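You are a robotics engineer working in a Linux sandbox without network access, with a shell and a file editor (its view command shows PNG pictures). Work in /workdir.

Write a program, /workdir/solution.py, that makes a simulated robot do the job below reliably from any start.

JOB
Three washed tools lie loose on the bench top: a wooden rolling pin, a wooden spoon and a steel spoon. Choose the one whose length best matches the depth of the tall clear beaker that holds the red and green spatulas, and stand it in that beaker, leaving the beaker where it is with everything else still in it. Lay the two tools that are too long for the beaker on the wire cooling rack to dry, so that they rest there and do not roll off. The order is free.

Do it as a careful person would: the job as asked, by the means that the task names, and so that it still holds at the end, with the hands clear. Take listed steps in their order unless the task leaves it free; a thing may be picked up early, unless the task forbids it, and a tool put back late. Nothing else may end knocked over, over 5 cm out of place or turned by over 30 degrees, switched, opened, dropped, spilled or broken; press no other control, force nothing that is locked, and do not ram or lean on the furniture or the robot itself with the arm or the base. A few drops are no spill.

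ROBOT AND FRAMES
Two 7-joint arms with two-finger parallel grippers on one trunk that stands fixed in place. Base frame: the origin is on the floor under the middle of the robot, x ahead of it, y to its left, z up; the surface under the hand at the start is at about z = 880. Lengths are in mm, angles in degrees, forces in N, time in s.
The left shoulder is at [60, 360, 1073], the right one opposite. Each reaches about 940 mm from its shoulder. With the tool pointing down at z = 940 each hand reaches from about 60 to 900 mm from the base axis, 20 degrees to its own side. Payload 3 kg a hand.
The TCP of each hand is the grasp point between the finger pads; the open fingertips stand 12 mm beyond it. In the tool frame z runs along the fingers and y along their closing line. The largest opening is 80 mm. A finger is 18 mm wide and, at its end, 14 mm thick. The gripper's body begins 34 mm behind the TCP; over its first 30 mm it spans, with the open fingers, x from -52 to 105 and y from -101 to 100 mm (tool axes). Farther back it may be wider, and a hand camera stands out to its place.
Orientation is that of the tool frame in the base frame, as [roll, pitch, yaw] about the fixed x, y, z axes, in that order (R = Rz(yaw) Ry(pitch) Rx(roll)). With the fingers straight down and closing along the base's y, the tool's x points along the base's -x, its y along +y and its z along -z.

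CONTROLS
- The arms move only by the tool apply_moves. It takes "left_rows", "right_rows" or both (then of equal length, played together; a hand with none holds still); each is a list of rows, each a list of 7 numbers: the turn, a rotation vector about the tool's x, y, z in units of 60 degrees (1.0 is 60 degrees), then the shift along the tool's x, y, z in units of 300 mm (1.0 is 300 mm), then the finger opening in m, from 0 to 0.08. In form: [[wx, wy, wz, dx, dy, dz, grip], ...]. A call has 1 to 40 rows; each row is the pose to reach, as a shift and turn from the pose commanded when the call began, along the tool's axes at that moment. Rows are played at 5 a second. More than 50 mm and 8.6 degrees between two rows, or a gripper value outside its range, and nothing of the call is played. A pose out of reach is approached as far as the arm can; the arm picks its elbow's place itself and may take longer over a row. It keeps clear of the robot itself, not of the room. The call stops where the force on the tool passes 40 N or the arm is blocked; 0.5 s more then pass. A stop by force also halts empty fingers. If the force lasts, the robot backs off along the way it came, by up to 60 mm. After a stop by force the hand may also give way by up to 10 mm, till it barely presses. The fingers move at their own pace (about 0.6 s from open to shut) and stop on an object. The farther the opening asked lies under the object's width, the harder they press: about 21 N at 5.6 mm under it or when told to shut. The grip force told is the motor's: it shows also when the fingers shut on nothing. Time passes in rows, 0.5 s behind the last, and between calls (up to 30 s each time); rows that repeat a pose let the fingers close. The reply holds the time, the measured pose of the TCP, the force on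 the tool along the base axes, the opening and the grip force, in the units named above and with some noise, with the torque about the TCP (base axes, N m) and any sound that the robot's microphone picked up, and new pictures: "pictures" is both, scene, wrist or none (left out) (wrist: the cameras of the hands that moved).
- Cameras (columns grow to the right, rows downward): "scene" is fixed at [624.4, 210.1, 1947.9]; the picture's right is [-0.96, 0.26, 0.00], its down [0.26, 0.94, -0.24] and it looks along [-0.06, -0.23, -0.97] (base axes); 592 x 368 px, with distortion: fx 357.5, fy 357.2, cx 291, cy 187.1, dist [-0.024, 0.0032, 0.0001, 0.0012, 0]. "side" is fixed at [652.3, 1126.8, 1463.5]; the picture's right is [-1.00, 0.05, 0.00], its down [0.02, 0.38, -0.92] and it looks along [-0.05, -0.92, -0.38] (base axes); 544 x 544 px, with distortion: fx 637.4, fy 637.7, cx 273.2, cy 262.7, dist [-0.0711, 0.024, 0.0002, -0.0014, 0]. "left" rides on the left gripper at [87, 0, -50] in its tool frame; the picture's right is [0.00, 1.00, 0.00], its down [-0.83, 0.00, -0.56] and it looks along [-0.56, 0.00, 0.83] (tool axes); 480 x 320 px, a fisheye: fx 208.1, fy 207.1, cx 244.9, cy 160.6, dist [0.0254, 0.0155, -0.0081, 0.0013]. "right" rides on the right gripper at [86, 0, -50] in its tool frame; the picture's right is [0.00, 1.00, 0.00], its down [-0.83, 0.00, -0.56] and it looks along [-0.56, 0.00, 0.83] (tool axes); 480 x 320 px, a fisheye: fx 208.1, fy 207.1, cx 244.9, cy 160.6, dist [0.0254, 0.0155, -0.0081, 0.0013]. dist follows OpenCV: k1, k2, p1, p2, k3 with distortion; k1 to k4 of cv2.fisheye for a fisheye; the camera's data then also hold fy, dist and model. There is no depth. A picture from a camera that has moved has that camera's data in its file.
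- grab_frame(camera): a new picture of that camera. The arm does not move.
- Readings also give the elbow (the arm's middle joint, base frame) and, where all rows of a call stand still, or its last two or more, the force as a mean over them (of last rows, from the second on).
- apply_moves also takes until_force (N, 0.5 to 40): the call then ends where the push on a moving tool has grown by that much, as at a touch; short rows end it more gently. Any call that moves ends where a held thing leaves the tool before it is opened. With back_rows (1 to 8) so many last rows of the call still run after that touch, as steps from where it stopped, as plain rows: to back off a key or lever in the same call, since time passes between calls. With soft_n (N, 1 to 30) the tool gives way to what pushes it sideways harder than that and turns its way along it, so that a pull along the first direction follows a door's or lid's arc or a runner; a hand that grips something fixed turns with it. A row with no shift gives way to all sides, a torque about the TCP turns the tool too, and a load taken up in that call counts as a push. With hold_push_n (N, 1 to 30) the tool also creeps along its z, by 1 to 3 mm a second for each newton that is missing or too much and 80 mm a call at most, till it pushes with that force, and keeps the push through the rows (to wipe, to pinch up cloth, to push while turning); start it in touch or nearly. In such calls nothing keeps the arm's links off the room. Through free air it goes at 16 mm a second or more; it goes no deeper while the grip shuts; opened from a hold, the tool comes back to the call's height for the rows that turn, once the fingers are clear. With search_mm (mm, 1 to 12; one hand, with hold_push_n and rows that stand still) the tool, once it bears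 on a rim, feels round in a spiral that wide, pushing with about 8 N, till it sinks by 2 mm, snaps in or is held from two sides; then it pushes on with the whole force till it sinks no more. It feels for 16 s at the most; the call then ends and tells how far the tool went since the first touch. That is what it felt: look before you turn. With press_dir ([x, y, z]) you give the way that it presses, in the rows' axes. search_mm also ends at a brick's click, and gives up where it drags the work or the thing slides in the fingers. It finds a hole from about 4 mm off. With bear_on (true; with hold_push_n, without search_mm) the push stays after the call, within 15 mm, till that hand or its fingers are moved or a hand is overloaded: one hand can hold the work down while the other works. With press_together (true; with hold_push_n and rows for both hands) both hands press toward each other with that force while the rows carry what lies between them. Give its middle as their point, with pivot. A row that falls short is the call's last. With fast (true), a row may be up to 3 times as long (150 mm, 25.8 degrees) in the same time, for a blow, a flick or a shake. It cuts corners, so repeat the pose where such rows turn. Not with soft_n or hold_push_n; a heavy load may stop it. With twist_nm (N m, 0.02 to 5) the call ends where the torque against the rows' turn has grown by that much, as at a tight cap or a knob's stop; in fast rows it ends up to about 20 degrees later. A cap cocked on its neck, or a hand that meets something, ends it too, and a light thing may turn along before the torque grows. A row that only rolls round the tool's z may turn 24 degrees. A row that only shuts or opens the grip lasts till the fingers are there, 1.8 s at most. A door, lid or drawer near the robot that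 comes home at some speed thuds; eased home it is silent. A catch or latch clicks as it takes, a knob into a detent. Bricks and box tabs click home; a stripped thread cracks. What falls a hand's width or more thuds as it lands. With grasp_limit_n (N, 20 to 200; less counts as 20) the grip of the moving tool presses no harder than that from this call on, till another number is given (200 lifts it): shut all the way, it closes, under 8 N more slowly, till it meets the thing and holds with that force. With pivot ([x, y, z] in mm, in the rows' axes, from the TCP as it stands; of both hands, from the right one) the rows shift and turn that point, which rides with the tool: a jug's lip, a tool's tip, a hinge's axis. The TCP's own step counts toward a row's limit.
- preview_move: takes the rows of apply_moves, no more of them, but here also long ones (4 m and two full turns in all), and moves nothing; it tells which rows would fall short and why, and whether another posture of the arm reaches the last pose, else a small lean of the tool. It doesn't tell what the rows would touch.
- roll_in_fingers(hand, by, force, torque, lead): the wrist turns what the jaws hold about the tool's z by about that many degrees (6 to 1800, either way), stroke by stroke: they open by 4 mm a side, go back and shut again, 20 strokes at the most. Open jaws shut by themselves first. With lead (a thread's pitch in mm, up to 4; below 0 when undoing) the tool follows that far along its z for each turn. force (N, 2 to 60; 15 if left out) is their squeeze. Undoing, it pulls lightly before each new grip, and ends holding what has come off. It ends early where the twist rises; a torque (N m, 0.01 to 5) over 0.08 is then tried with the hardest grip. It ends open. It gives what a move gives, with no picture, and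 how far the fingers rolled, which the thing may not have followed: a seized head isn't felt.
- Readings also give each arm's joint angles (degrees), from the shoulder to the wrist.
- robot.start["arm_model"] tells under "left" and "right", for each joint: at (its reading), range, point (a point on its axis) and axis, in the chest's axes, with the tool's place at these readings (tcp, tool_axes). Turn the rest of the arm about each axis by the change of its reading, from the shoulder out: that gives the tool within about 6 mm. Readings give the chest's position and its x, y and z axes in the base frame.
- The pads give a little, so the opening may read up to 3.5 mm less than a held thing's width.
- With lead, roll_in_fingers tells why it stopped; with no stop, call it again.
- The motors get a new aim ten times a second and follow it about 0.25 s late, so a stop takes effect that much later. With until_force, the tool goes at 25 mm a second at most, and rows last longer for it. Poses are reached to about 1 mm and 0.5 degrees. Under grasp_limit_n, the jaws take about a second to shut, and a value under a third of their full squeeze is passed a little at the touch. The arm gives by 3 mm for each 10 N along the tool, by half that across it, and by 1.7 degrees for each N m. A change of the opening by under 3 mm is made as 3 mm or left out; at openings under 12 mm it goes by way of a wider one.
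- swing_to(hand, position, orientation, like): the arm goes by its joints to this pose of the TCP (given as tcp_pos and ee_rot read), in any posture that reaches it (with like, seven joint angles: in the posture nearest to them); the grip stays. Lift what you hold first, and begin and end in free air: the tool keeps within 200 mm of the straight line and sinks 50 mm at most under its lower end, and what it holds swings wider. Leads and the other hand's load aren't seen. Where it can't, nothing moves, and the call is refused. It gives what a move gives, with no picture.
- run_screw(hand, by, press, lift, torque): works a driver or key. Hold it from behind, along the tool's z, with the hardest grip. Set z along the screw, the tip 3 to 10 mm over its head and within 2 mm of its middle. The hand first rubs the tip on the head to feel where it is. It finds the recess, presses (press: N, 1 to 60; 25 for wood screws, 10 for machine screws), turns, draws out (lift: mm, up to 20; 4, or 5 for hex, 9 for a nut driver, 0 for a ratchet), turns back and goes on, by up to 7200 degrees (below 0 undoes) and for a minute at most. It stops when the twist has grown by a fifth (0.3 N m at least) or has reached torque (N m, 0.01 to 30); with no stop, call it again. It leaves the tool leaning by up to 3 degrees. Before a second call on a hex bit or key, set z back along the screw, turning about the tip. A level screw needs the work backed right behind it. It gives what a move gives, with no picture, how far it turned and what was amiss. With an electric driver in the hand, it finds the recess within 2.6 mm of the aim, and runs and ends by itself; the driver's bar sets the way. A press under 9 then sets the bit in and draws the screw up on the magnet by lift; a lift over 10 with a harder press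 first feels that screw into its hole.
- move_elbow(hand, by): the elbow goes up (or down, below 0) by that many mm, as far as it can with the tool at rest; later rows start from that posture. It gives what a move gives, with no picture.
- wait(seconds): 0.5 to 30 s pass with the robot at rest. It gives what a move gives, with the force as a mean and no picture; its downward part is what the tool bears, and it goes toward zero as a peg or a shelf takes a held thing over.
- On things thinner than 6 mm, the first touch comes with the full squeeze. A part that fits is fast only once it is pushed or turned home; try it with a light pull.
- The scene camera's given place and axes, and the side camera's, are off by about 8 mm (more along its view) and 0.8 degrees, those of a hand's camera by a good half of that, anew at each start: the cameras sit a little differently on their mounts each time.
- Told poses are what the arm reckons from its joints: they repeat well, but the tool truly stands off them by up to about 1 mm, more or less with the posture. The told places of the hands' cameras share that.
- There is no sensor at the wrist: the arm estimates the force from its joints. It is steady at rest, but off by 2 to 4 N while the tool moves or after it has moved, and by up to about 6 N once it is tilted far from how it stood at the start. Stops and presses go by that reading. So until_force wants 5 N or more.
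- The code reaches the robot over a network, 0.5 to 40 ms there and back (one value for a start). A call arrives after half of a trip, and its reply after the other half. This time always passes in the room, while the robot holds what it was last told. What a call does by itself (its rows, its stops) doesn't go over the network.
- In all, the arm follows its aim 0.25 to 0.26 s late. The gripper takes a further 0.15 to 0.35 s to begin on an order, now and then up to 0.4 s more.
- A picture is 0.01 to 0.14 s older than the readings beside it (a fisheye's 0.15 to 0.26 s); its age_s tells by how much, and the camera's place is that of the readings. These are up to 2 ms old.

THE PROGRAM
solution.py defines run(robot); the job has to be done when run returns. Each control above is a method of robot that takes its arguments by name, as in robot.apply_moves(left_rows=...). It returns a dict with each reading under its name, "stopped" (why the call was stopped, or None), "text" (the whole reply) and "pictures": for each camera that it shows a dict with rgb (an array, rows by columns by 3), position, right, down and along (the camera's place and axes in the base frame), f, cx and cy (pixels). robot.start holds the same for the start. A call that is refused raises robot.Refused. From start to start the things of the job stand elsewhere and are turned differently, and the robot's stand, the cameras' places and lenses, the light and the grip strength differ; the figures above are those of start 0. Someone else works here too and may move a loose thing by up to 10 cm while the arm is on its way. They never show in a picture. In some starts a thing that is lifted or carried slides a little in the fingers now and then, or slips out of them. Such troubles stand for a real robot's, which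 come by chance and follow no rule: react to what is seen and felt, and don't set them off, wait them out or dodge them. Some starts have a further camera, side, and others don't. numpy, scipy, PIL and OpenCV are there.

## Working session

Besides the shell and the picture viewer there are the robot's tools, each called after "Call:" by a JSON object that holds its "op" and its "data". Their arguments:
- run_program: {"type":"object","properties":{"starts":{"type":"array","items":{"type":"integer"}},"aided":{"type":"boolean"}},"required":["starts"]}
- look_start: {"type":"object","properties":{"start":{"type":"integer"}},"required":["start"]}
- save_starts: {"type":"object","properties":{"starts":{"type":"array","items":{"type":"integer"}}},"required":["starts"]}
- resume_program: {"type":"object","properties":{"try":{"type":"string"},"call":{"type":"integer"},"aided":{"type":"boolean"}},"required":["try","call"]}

Start 0 reads:
time_s: 0.0
left_tcp_pos: [594.8, 175.0, 1187.6]
left_ee_rot: [180.0, 0.0, -179.9]
left_ft_force: [0.0, 0.0, 0.0]
left_ft_torque: [0.0, 0.0, 0.0]
left_width: 80.0
left_gripper_force: 0.0
left_joint angles: [14.1, 0.5, 5.0, 100.7, 0.0, 78.8, 19.2]
left_elbow: [141.2, 331.9, 1388.1]
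right_tcp_pos: [474.6, -321.0, 1210.7]
right_ee_rot: [-180.0, 0.0, -180.0]
right_ft_force: [0.0, 0.0, 0.0]
right_ft_torque: [0.0, 0.0, 0.0]
right_width: 80.0
right_gripper_force: 0.0
right_joint angles: [-0.3, -25.9, 4.5, 124.4, 2.0, 81.5, 3.5]
right_elbow: [-4.2, -353.0, 1392.9]
chest position: [0.1, -0.0, 1072.9]
chest axes: [[1.0, 0.0, 0.0], [0.0, 1.0, 0.0], [0.0, 0.0, 1.0]]
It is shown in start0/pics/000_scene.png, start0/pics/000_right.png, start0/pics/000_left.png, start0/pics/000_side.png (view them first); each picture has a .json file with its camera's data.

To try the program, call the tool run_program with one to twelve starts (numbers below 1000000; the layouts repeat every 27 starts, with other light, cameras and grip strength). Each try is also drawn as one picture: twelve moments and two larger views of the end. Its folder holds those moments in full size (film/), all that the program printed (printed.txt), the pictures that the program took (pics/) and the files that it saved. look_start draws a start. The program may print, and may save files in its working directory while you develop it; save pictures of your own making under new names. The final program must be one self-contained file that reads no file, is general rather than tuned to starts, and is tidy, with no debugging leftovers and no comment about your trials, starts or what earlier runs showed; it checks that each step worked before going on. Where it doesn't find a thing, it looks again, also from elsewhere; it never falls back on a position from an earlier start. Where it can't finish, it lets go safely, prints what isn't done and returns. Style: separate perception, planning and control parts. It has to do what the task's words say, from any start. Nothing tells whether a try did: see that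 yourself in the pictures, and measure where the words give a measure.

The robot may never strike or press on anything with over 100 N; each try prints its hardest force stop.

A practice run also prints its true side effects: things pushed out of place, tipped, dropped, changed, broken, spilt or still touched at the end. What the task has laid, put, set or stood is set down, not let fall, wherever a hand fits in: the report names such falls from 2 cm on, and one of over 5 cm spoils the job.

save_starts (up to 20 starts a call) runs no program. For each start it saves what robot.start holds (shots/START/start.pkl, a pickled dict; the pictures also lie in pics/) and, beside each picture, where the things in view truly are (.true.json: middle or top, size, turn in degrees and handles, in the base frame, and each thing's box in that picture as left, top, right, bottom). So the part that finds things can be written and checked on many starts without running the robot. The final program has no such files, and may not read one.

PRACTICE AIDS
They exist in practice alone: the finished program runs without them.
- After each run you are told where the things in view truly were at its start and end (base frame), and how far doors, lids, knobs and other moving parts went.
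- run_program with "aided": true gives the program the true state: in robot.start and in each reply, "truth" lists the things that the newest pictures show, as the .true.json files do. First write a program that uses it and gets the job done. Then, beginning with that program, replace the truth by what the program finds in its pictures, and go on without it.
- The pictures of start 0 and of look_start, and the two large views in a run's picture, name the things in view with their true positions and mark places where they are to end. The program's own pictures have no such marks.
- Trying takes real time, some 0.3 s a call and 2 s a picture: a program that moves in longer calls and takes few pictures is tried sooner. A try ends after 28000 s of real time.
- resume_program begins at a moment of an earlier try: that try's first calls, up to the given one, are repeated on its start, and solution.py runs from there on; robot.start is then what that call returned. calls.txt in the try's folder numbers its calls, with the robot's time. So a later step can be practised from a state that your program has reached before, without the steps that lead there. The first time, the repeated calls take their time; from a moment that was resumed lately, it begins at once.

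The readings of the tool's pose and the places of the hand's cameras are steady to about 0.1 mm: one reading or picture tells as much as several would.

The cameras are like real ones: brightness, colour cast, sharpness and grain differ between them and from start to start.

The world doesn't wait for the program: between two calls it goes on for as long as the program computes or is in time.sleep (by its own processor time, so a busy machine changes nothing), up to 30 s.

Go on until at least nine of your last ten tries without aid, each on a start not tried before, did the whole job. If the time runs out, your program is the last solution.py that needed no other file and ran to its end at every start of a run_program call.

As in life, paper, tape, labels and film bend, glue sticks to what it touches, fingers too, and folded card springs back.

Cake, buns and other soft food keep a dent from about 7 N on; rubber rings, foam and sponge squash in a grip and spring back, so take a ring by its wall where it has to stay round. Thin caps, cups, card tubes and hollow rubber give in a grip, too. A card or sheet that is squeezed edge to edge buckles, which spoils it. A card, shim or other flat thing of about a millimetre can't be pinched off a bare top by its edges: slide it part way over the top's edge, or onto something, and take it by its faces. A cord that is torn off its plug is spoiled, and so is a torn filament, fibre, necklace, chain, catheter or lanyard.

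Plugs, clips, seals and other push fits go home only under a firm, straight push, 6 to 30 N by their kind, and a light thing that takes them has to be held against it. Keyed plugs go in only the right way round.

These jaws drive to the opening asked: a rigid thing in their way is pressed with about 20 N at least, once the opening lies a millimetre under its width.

```bash
cd /workdir; ls -laR . | head -60; cat start0/pics/*.json; nproc; free -g; python3 -c "import cv2, numpy, scipy, sys; print(cv2.__version__, numpy.__version__, scipy.__version__, sys.version)"
```

```text
.:
total 16
drwxr-xr-x  4 agent agent 4096 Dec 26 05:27 .
drwxr-xr-x 22 root  root  4096 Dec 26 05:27 ..
drwxr-xr-x  2 agent agent 4096 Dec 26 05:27 pics
drwxr-xr-x  3 agent agent 4096 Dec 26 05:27 start0

./pics:
total 8
drwxr-xr-x 2 agent agent 4096 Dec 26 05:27 .
drwxr-xr-x 4 agent agent 4096 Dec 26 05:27 ..

./start0:
total 12
drwxr-xr-x 3 agent agent 4096 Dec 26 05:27 .
drwxr-xr-x 4 agent agent 4096 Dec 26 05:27 ..
drwxr-xr-x 2 agent agent 4096 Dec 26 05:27 pics

./start0/pics:
total 1244
drwxr-xr-x 2 agent agent   4096 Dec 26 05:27 .
drwxr-xr-x 3 agent agent   4096 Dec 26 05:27 ..
-rw-r--r-- 1 agent agent    267 Jan  1  1970 000_left.json
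-rw-r--r-- 1 agent agent 258325 Jan  1  1970 000_left.png
-rw-r--r-- 1 agent agent    271 Jan  1  1970 000_right.json
-rw-r--r-- 1 agent agent 213160 Jan  1  1970 000_right.png
-rw-r--r-- 1 agent agent    272 Jan  1  1970 000_scene.json
-rw-r--r-- 1 agent agent 366515 Jan  1  1970 000_scene.png
-rw-r--r-- 1 agent agent    275 Jan  1  1970 000_side.json
-rw-r--r-- 1 agent agent 398536 Jan  1  1970 000_side.png
{"position": [507.9, 174.9, 1237.1], "right": [-0.0024, 1.0, -0.0004], "down": [0.8272, 0.0022, 0.562], "along": [0.562, 0.001, -0.8272], "f": 208.1, "cx": 244.9, "cy": 160.6, "fy": 207.1, "dist": [0.0254, 0.0155, -0.0081, 0.0013], "model": "fisheye", "age_s": 0.254}{"position": [388.0, -321.3, 1262.0], "right": [-0.0004, 1.0, -0.0008], "down": [0.8269, 0.0008, 0.5622], "along": [0.5622, -0.0004, -0.827], "f": 208.1, "cx": 244.9, "cy": 160.6, "fy": 207.1, "dist": [0.0254, 0.0155, -0.0081, 0.0013], "model": "fisheye", "age_s": 0.197}{"position": [624.4, 210.1, 1947.9], "right": [-0.9645, 0.2639, 0.0], "down": [0.2565, 0.9375, -0.2353], "along": [-0.0621, -0.227, -0.9719], "f": 357.5, "cx": 291.0, "cy": 187.1, "fy": 357.2, "dist": [-0.024, 0.0032, 0.0001, 0.0012, 0], "model": "radial", "age_s": 0.105}{"position": [652.3, 1126.8, 1463.5], "right": [-0.9986, 0.0535, 0.0], "down": [0.0206, 0.3841, -0.9231], "along": [-0.0494, -0.9217, -0.3847], "f": 637.4, "cx": 273.2, "cy": 262.7, "fy": 637.7, "dist": [-0.0711, 0.024, 0.0002, -0.0014, 0], "model": "radial", "age_s": 0.117}2
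               total        used        free      shared  buff/cache   available
Mem:               3           0           3           0           0           3
Swap:              0           0           0
4.12.0 2.3.5 1.16.1 3.13.15 (main, Aug  5 2026, 12:25:43) [GCC 15.3.0]
```

View /workdir/start0/pics/000_scene.png

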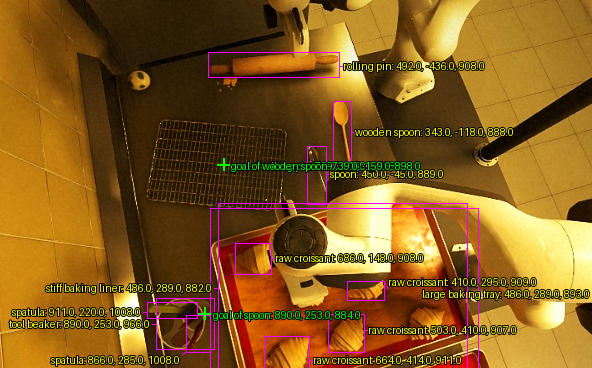

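View /workdir/start0/pics/000_right.png

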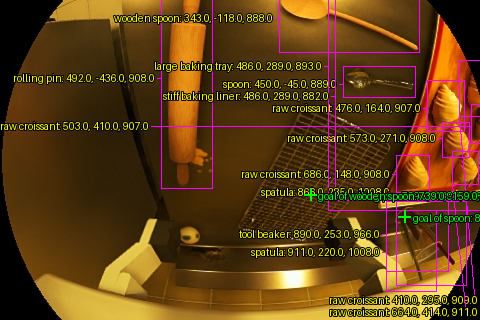

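View /workdir/start0/pics/000_left.png

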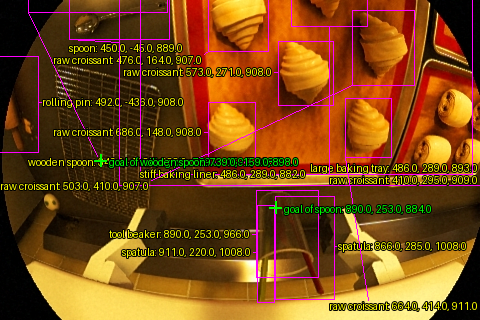

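View /workdir/start0/pics/000_side.png

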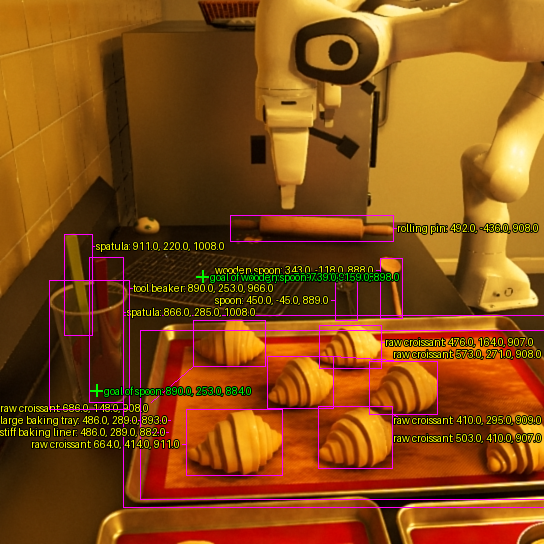

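Call:
{"op": "save_starts", "data": {"starts": [0,1,2,3,4,5,6,7,8,9,10,11,12,13,14,15,16,17,18,19]}}

```text
shots/0: start.pkl, pics/000_scene.true.json, pics/000_right.true.json, pics/000_left.true.json, pics/000_side.true.json
shots/1: start.pkl, pics/000_scene.true.json, pics/000_right.true.json, pics/000_left.true.json, pics/000_side.true.json
shots/2: start.pkl, pics/000_scene.true.json, pics/000_right.true.json, pics/000_left.true.json, pics/000_side.true.json
shots/3: start.pkl, pics/000_scene.true.json, pics/000_right.true.json, pics/000_left.true.json, pics/000_side.true.json
shots/4: start.pkl, pics/000_scene.true.json, pics/000_right.true.json, pics/000_left.true.json, pics/000_side.true.json
shots/5: start.pkl, pics/000_scene.true.json, pics/000_right.true.json, pics/000_left.true.json, pics/000_side.true.json
shots/6: start.pkl, pics/000_scene.true.json, pics/000_right.true.json, pics/000_left.true.json, pics/000_side.true.json
shots/7: start.pkl, pics/000_scene.true.json, pics/000_right.true.json, pics/000_left.true.json, pics/000_side.true.json
shots/8: start.pkl, pics/000_scene.true.json, pics/000_right.true.json, pics/000_left.true.json, pics/000_side.true.json
shots/9: start.pkl, pics/000_scene.true.json, pics/000_right.true.json, pics/000_left.true.json, pics/000_side.true.json
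shots/10: start.pkl, pics/000_scene.true.json, pics/000_right.true.json, pics/000_left.true.json, pics/000_side.true.json
shots/11: start.pkl, pics/000_scene.true.json, pics/000_right.true.json, pics/000_left.true.json, pics/000_side.true.json
shots/12: start.pkl, pics/000_scene.true.json, pics/000_right.true.json, pics/000_left.true.json, pics/000_side.true.json
shots/13: start.pkl, pics/000_scene.true.json, pics/000_right.true.json, pics/000_left.true.json, pics/000_side.true.json
shots/14: start.pkl, pics/000_scene.true.json, pics/000_right.true.json, pics/000_left.true.json, pics/000_side.true.json
shots/15: start.pkl, pics/000_scene.true.json, pics/000_right.true.json, pics/000_left.true.json, pics/000_side.true.json
shots/16: start.pkl, pics/000_scene.true.json, pics/000_right.true.json, pics/000_left.true.json, pics/000_side.true.json
shots/17: start.pkl, pics/000_scene.true.json, pics/000_right.true.json, pics/000_left.true.json, pics/000_side.true.json
shots/18: start.pkl, pics/000_scene.true.json, pics/000_right.true.json, pics/000_left.true.json, pics/000_side.true.json
shots/19: start.pkl, pics/000_scene.true.json, pics/000_right.true.json, pics/000_left.true.json, pics/000_side.true.json
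```

```bash
cd /workdir; ls -la shots/0 shots/0/pics shots/1/pics; cat shots/0/pics/000_scene.true.json; echo; python3 -c "
import pickle
d=pickle.load(open('shots/0/start.pkl','rb'))
for k,v in d.items():
    if k=='pictures':
        for c,p in v.items(): print(c,{a:(b if a!='rgb' else b.shape) for a,b in p.items()})
    else: print(k,repr(v))
"
```

```text
shots/0:
total 2424
drwxr-xr-x  3 agent agent    4096 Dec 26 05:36 .
drwxr-xr-x 22 agent agent    4096 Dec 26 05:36 ..
drwxr-xr-x  2 agent agent    4096 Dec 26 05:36 pics
-rw-r--r--  1 agent agent 2468381 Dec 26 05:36 start.pkl

shots/0/pics:
total 1276
drwxr-xr-x 2 agent agent   4096 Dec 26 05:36 .
drwxr-xr-x 3 agent agent   4096 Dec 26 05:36 ..
-rw-r--r-- 1 agent agent    267 Jan  1  1970 000_left.json
-rw-r--r-- 1 agent agent 259464 Jan  1  1970 000_left.png
-rw-r--r-- 1 agent agent   2952 Jan  1  1970 000_left.true.json
-rw-r--r-- 1 agent agent    271 Jan  1  1970 000_right.json
-rw-r--r-- 1 agent agent 210344 Jan  1  1970 000_right.png
-rw-r--r-- 1 agent agent   2961 Jan  1  1970 000_right.true.json
-rw-r--r-- 1 agent agent    272 Jan  1  1970 000_scene.json
-rw-r--r-- 1 agent agent 375309 Jan  1  1970 000_scene.png
-rw-r--r-- 1 agent agent   2906 Jan  1  1970 000_scene.true.json
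-rw-r--r-- 1 agent agent    275 Jan  1  1970 000_side.json
-rw-r--r-- 1 agent agent 410086 Jan  1  1970 000_side.png
-rw-r--r-- 1 agent agent   2962 Jan  1  1970 000_side.true.json

shots/1/pics:
total 1376
drwxr-xr-x 2 agent agent   4096 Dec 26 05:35 .
drwxr-xr-x 3 agent agent   4096 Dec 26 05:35 ..
-rw-r--r-- 1 agent agent    267 Jan  1  1970 000_left.json
-rw-r--r-- 1 agent agent 229956 Jan  1  1970 000_left.png
-rw-r--r-- 1 agent agent   2232 Jan  1  1970 000_left.true.json
-rw-r--r-- 1 agent agent    267 Jan  1  1970 000_right.json
-rw-r--r-- 1 agent agent 219240 Jan  1  1970 000_right.png
-rw-r--r-- 1 agent agent   2176 Jan  1  1970 000_right.true.json
-rw-r--r-- 1 agent agent    273 Jan  1  1970 000_scene.json
-rw-r--r-- 1 agent agent 375921 Jan  1  1970 000_scene.png
-rw-r--r-- 1 agent agent   2230 Jan  1  1970 000_scene.true.json
-rw-r--r-- 1 agent agent    273 Jan  1  1970 000_side.json
-rw-r--r-- 1 agent agent 536253 Jan  1  1970 000_side.png
-rw-r--r-- 1 agent agent   2239 Jan  1  1970 000_side.true.json
{"time_s": 0.0, "things": [{"name": "spoon", "centre": [450.0, -45.0, 889.0], "size": [189.0, 39.0, 18.0], "yaw": -90.0, "tilt": 0, "foot_top_z": [880.0, 898.0], "handles": [[450.0, -19.0, 888.0]], "box": [307, 146, 326, 204]}, {"name": "beaker", "top": [890.0, 253.0, 884.0], "size": [60.0, 60.0], "yaw": -90.0}, {"name": "rolling pin", "centre": [492.0, -436.0, 908.0], "size": [420.0, 55.0, 55.0], "yaw": -9.0, "tilt": 0, "foot_top_z": [880.0, 935.0], "handles": [[324.0, -409.0, 908.0], [660.0, -463.0, 908.0]], "box": [208, 52, 339, 77]}, {"name": "rack", "top": [739.0, -159.0, 898.0], "size": [380.0, 240.0], "yaw": -20.0}, {"name": "wooden spoon", "centre": [343.0, -118.0, 888.0], "size": [299.0, 48.0, 16.0], "yaw": -98.0, "tilt": 0, "foot_top_z": [880.0, 896.0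], "handles": [[352.0, -59.0, 886.0]], "box": [333, 101, 351, 165]}, {"name": "raw croissant", "centre": [686.0, 148.0, 908.0], "corners": [[751.0, 134.0, 893.0], [676.0, 192.0, 905.0], [631.0, 145.0, 894.0], [684.0, 111.0, 908.0]], "top_z": 950.0, "box": [235, 243, 271, 274]}, {"name": "raw croissant", "centre": [573.0, 271.0, 908.0], "corners": [[621.0, 283.0, 893.0], [556.0, 310.0, 905.0], [523.0, 251.0, 900.0], [573.0, 234.0, 903.0]], "top_z": 946.0}, {"name": "raw croissant", "centre": [476.0, 164.0, 907.0], "corners": [[531.0, 169.0, 896.0], [466.0, 205.0, 903.0], [426.0, 148.0, 898.0], [504.0, 135.0, 902.0]], "top_z": 942.0}, {"name": "large baking tray", "centre": [486.0, 289.0, 893.0], "size": [654.0, 451.0, 25.0], "yaw": 1.0, "tilt": 0, "foot_top_z": [880.0, 905.0], "box": [210, 208, 478, 380]}, {"name": "stiff baking liner", "centre": [486.0, 289.0, 882.0], "size": [619.0, 416.0, 1.0], "yaw": 1.0, "tilt": 0, "foot_top_z": [881.0, 882.0], "box": [218, 203, 467, 380]}, {"name": "spatula", "centre": [866.0, 285.0, 1008.0], "size": [250.0, 50.0, 9.0], "yaw": -60.0, "tilt": 99, "foot_top_z": [884.0, 1132.0], "box": [186, 315, 210, 352]}, {"name": "raw croissant", "centre": [410.0, 295.0, 909.0], "corners": [[465.0, 316.0, 897.0], [385.0, 331.0, 906.0], [359.0, 266.0, 888.0], [432.0, 264.0, 905.0]], "top_z": 946.0, "box": [347, 281, 384, 300]}, {"name": "raw croissant", "centre": [664.0, 414.0, 911.0], "corners": [[733.0, 424.0, 898.0], [645.0, 456.0, 908.0], [611.0, 396.0, 893.0], [662.0, 375.0, 909.0]], "top_z": 953.0, "box": [264, 336, 309, 374]}, {"name": "spatula", "centre": [911.0, 220.0, 1008.0], "size": [250.0, 50.0, 9.0], "yaw": 122.0, "tilt": 80, "foot_top_z": [884.0, 1132.0], "box": [147, 302, 197, 318]}, {"name": "raw croissant", "centre": [503.0, 410.0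, 907.0], "corners": [[559.0, 432.0, 892.0], [486.0, 448.0, 907.0], [453.0, 375.0, 892.0], [511.0, 374.0, 914.0]], "top_z": 947.0, "box": [328, 314, 364, 352]}, {"name": "tool beaker", "centre": [890.0, 253.0, 966.0], "size": [112.0, 109.0, 172.0], "yaw": -90.0, "tilt": 0, "foot_top_z": [880.0, 1052.0], "box": [156, 298, 214, 349]}]}
stopped None
text 'time_s: 0.0\nleft_tcp_pos: [594.8, 175.0, 1187.6]\nleft_ee_rot: [180.0, 0.0, -179.9]\nleft_ft_force: [0.0, 0.0, 0.0]\nleft_ft_torque: [0.0, 0.0, 0.0]\nleft_width: 80.0\nleft_gripper_force: 0.0\nleft_joint angles: [14.1, 0.5, 5.0, 100.7, 0.0, 78.8, 19.2]\nleft_elbow: [141.2, 331.9, 1388.1]\nright_tcp_pos: [474.6, -321.0, 1210.7]\nright_ee_rot: [-180.0, 0.0, -180.0]\nright_ft_force: [0.0, 0.0, 0.0]\nright_ft_torque: [0.0, 0.0, 0.0]\nright_width: 80.0\nright_gripper_force: 0.0\nright_joint angles: [-0.3, -25.9, 4.5, 124.4, 2.0, 81.5, 3.5]\nright_elbow: [-4.2, -353.0, 1392.9]\nchest position: [0.1, -0.0, 1072.9]\nchest axes: [[1.0, 0.0, 0.0], [0.0, 1.0, 0.0], [0.0, 0.0, 1.0]]'
time_s 0.0
left_tcp_pos [594.8, 175.0, 1187.6]
left_ee_rot [180.0, 0.0, -179.9]
left_ft_force [0.0, 0.0, 0.0]
left_ft_torque [0.0, 0.0, 0.0]
left_width 80.0
left_gripper_force 0.0
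left_joint angles [14.1, 0.5, 5.0, 100.7, 0.0, 78.8, 19.2]
left_elbow [141.2, 331.9, 1388.1]
right_tcp_pos [474.6, -321.0, 1210.7]
right_ee_rot [-180.0, 0.0, -180.0]
right_ft_force [0.0, 0.0, 0.0]
right_ft_torque [0.0, 0.0, 0.0]
right_width 80.0
right_gripper_force 0.0
right_joint angles [-0.3, -25.9, 4.5, 124.4, 2.0, 81.5, 3.5]
right_elbow [-4.2, -353.0, 1392.9]
chest position [0.1, -0.0, 1072.9]
chest axes [[1.0, 0.0, 0.0], [0.0, 1.0, 0.0], [0.0, 0.0, 1.0]]
scene {'position': array([ 624.4,  210.1, 1947.9]), 'right': array([-0.9645,  0.2639,  0.    ]), 'down': array([ 0.2565,  0.9375, -0.2353]), 'along': array([-0.0621, -0.227 , -0.9719]), 'f': 357.5, 'cx': 291.0, 'cy': 187.1, 'fy': 357.2, 'dist': array([-0.024 ,  0.0032,  0.0001,  0.0012,  0.    ]), 'model': 'radial', 'age_s': 0.105, 'rgb': (368, 592, 3)}
right {'position': array([ 388. , -321.3, 1262. ]), 'right': array([-4.e-04,  1.e+00, -8.e-04]), 'down': array([8.269e-01, 8.000e-04, 5.622e-01]), 'along': array([ 5.622e-01, -4.000e-04, -8.270e-01]), 'f': 208.1, 'cx': 244.9, 'cy': 160.6, 'fy': 207.1, 'dist': array([ 0.0254,  0.0155, -0.0081,  0.0013]), 'model': 'fisheye', 'age_s': 0.197, 'rgb': (320, 480, 3)}
left {'position': array([ 507.9,  174.9, 1237.1]), 'right': array([-2.4e-03,  1.0e+00, -4.0e-04]), 'down': array([0.8272, 0.0022, 0.562 ]), 'along': array([ 0.562 ,  0.001 , -0.8272]), 'f': 208.1, 'cx': 244.9, 'cy': 160.6, 'fy': 207.1, 'dist': array([ 0.0254,  0.0155, -0.0081,  0.0013]), 'model': 'fisheye', 'age_s': 0.254, 'rgb': (320, 480, 3)}
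side {'position': array([ 652.3, 1126.8, 1463.5]), 'right': array([-0.9986,  0.0535,  0.    ]), 'down': array([ 0.0206,  0.3841, -0.9231]), 'along': array([-0.0494, -0.9217, -0.3847]), 'f': 637.4, 'cx': 273.2, 'cy': 262.7, 'fy': 637.7, 'dist': array([-0.0711,  0.024 ,  0.0002, -0.0014,  0.    ]), 'model': 'radial', 'age_s': 0.117, 'rgb': (544, 544, 3)}
arm_model {'left': {'at': [14.07, 0.5, 5.03, 100.7, -0.05, 78.83, 19.21], 'range': [[-164.0, 164.0], [-99.0, 99.0], [-164.0, 164.0], [6.0, 174.0], [-164.0, 164.0], [-33.0, 179.0], [-209.0, 119.0]], 'point': [[60.0, 360.0, 0.0], [60.0, 360.0, 0.0], [62.7, 359.3, 316.0], [140.6, 332.3, 315.3], [511.7, 203.8, 321.6], [511.7, 203.8, 321.6], [594.8, 175.1, 214.6]], 'axis': [[0.0, 0.0, -1.0], [0.2431, 0.97, 0.0], [-0.0085, 0.0021, -1.0], [0.3272, 0.945, -0.0008], [-0.9269, 0.3211, 0.1942], [0.3274, 0.9449, 0.0], [0.0004, -0.0002, 1.0]], 'slides': [False, False, False, False, False, False, False], 'tcp': [594.8, 175.1, 114.6], 'tool_axes': [[-1.0, -0.0017, 0.0004], [-0.0017, 1.0, 0.0002], [-0.0004, 0.0002, -1.0]]}, 'right': {'at': [-0.26, -25.92, 4.52, 124.39, 2.0, 81.47, 3.5], 'range': [[-164.0, 164.0], [-99.0, 99.0], [-164.0, 164.0], [6.0, 174.0], [-164.0, 164.0], [-33.0, 179.0], [-209.0, 119.0]], 'point': [[60.0, -360.0, 0.0], [60.0, -360.0, 0.0], [-78.1, -359.4, 284.2], [-4.2, -353.2, 320.2], [386.9, -326.3, 344.7], [386.9, -326.3, 344.7], [474.8, -320.9, 237.7]], 'axis': [[0.0, 0.0, 1.0], [0.0046, 1.0, 0.0], [-0.4372, 0.002, 0.8994], [-0.0664, 0.9972, -0.0345], [0.9871, 0.0606, -0.1484], [-0.0612, 0.9981, 0.0], [0.0, 0.0, -1.0]], 'slides': [False, False, False, False, False, False, False], 'tcp': [474.7, -320.9, 137.7], 'tool_axes': [[-1.0, -0.0001, 0.0], [-0.0001, 1.0, 0.0], [0.0, 0.0, -1.0]]}}
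```

Call:
{"op": "save_starts", "data": {"starts": [20,21,22,23,24,25,26]}}

```text
shots/20: start.pkl, pics/000_scene.true.json, pics/000_right.true.json, pics/000_left.true.json, pics/000_side.true.json
shots/21: start.pkl, pics/000_scene.true.json, pics/000_right.true.json, pics/000_left.true.json, pics/000_side.true.json
shots/22: start.pkl, pics/000_scene.true.json, pics/000_right.true.json, pics/000_left.true.json, pics/000_side.true.json
shots/23: start.pkl, pics/000_scene.true.json, pics/000_right.true.json, pics/000_left.true.json, pics/000_side.true.json
shots/24: start.pkl, pics/000_scene.true.json, pics/000_right.true.json, pics/000_left.true.json, pics/000_side.true.json
shots/25: start.pkl, pics/000_scene.true.json, pics/000_right.true.json, pics/000_left.true.json, pics/000_side.true.json
shots/26: start.pkl, pics/000_scene.true.json, pics/000_right.true.json, pics/000_left.true.json, pics/000_side.true.json
```

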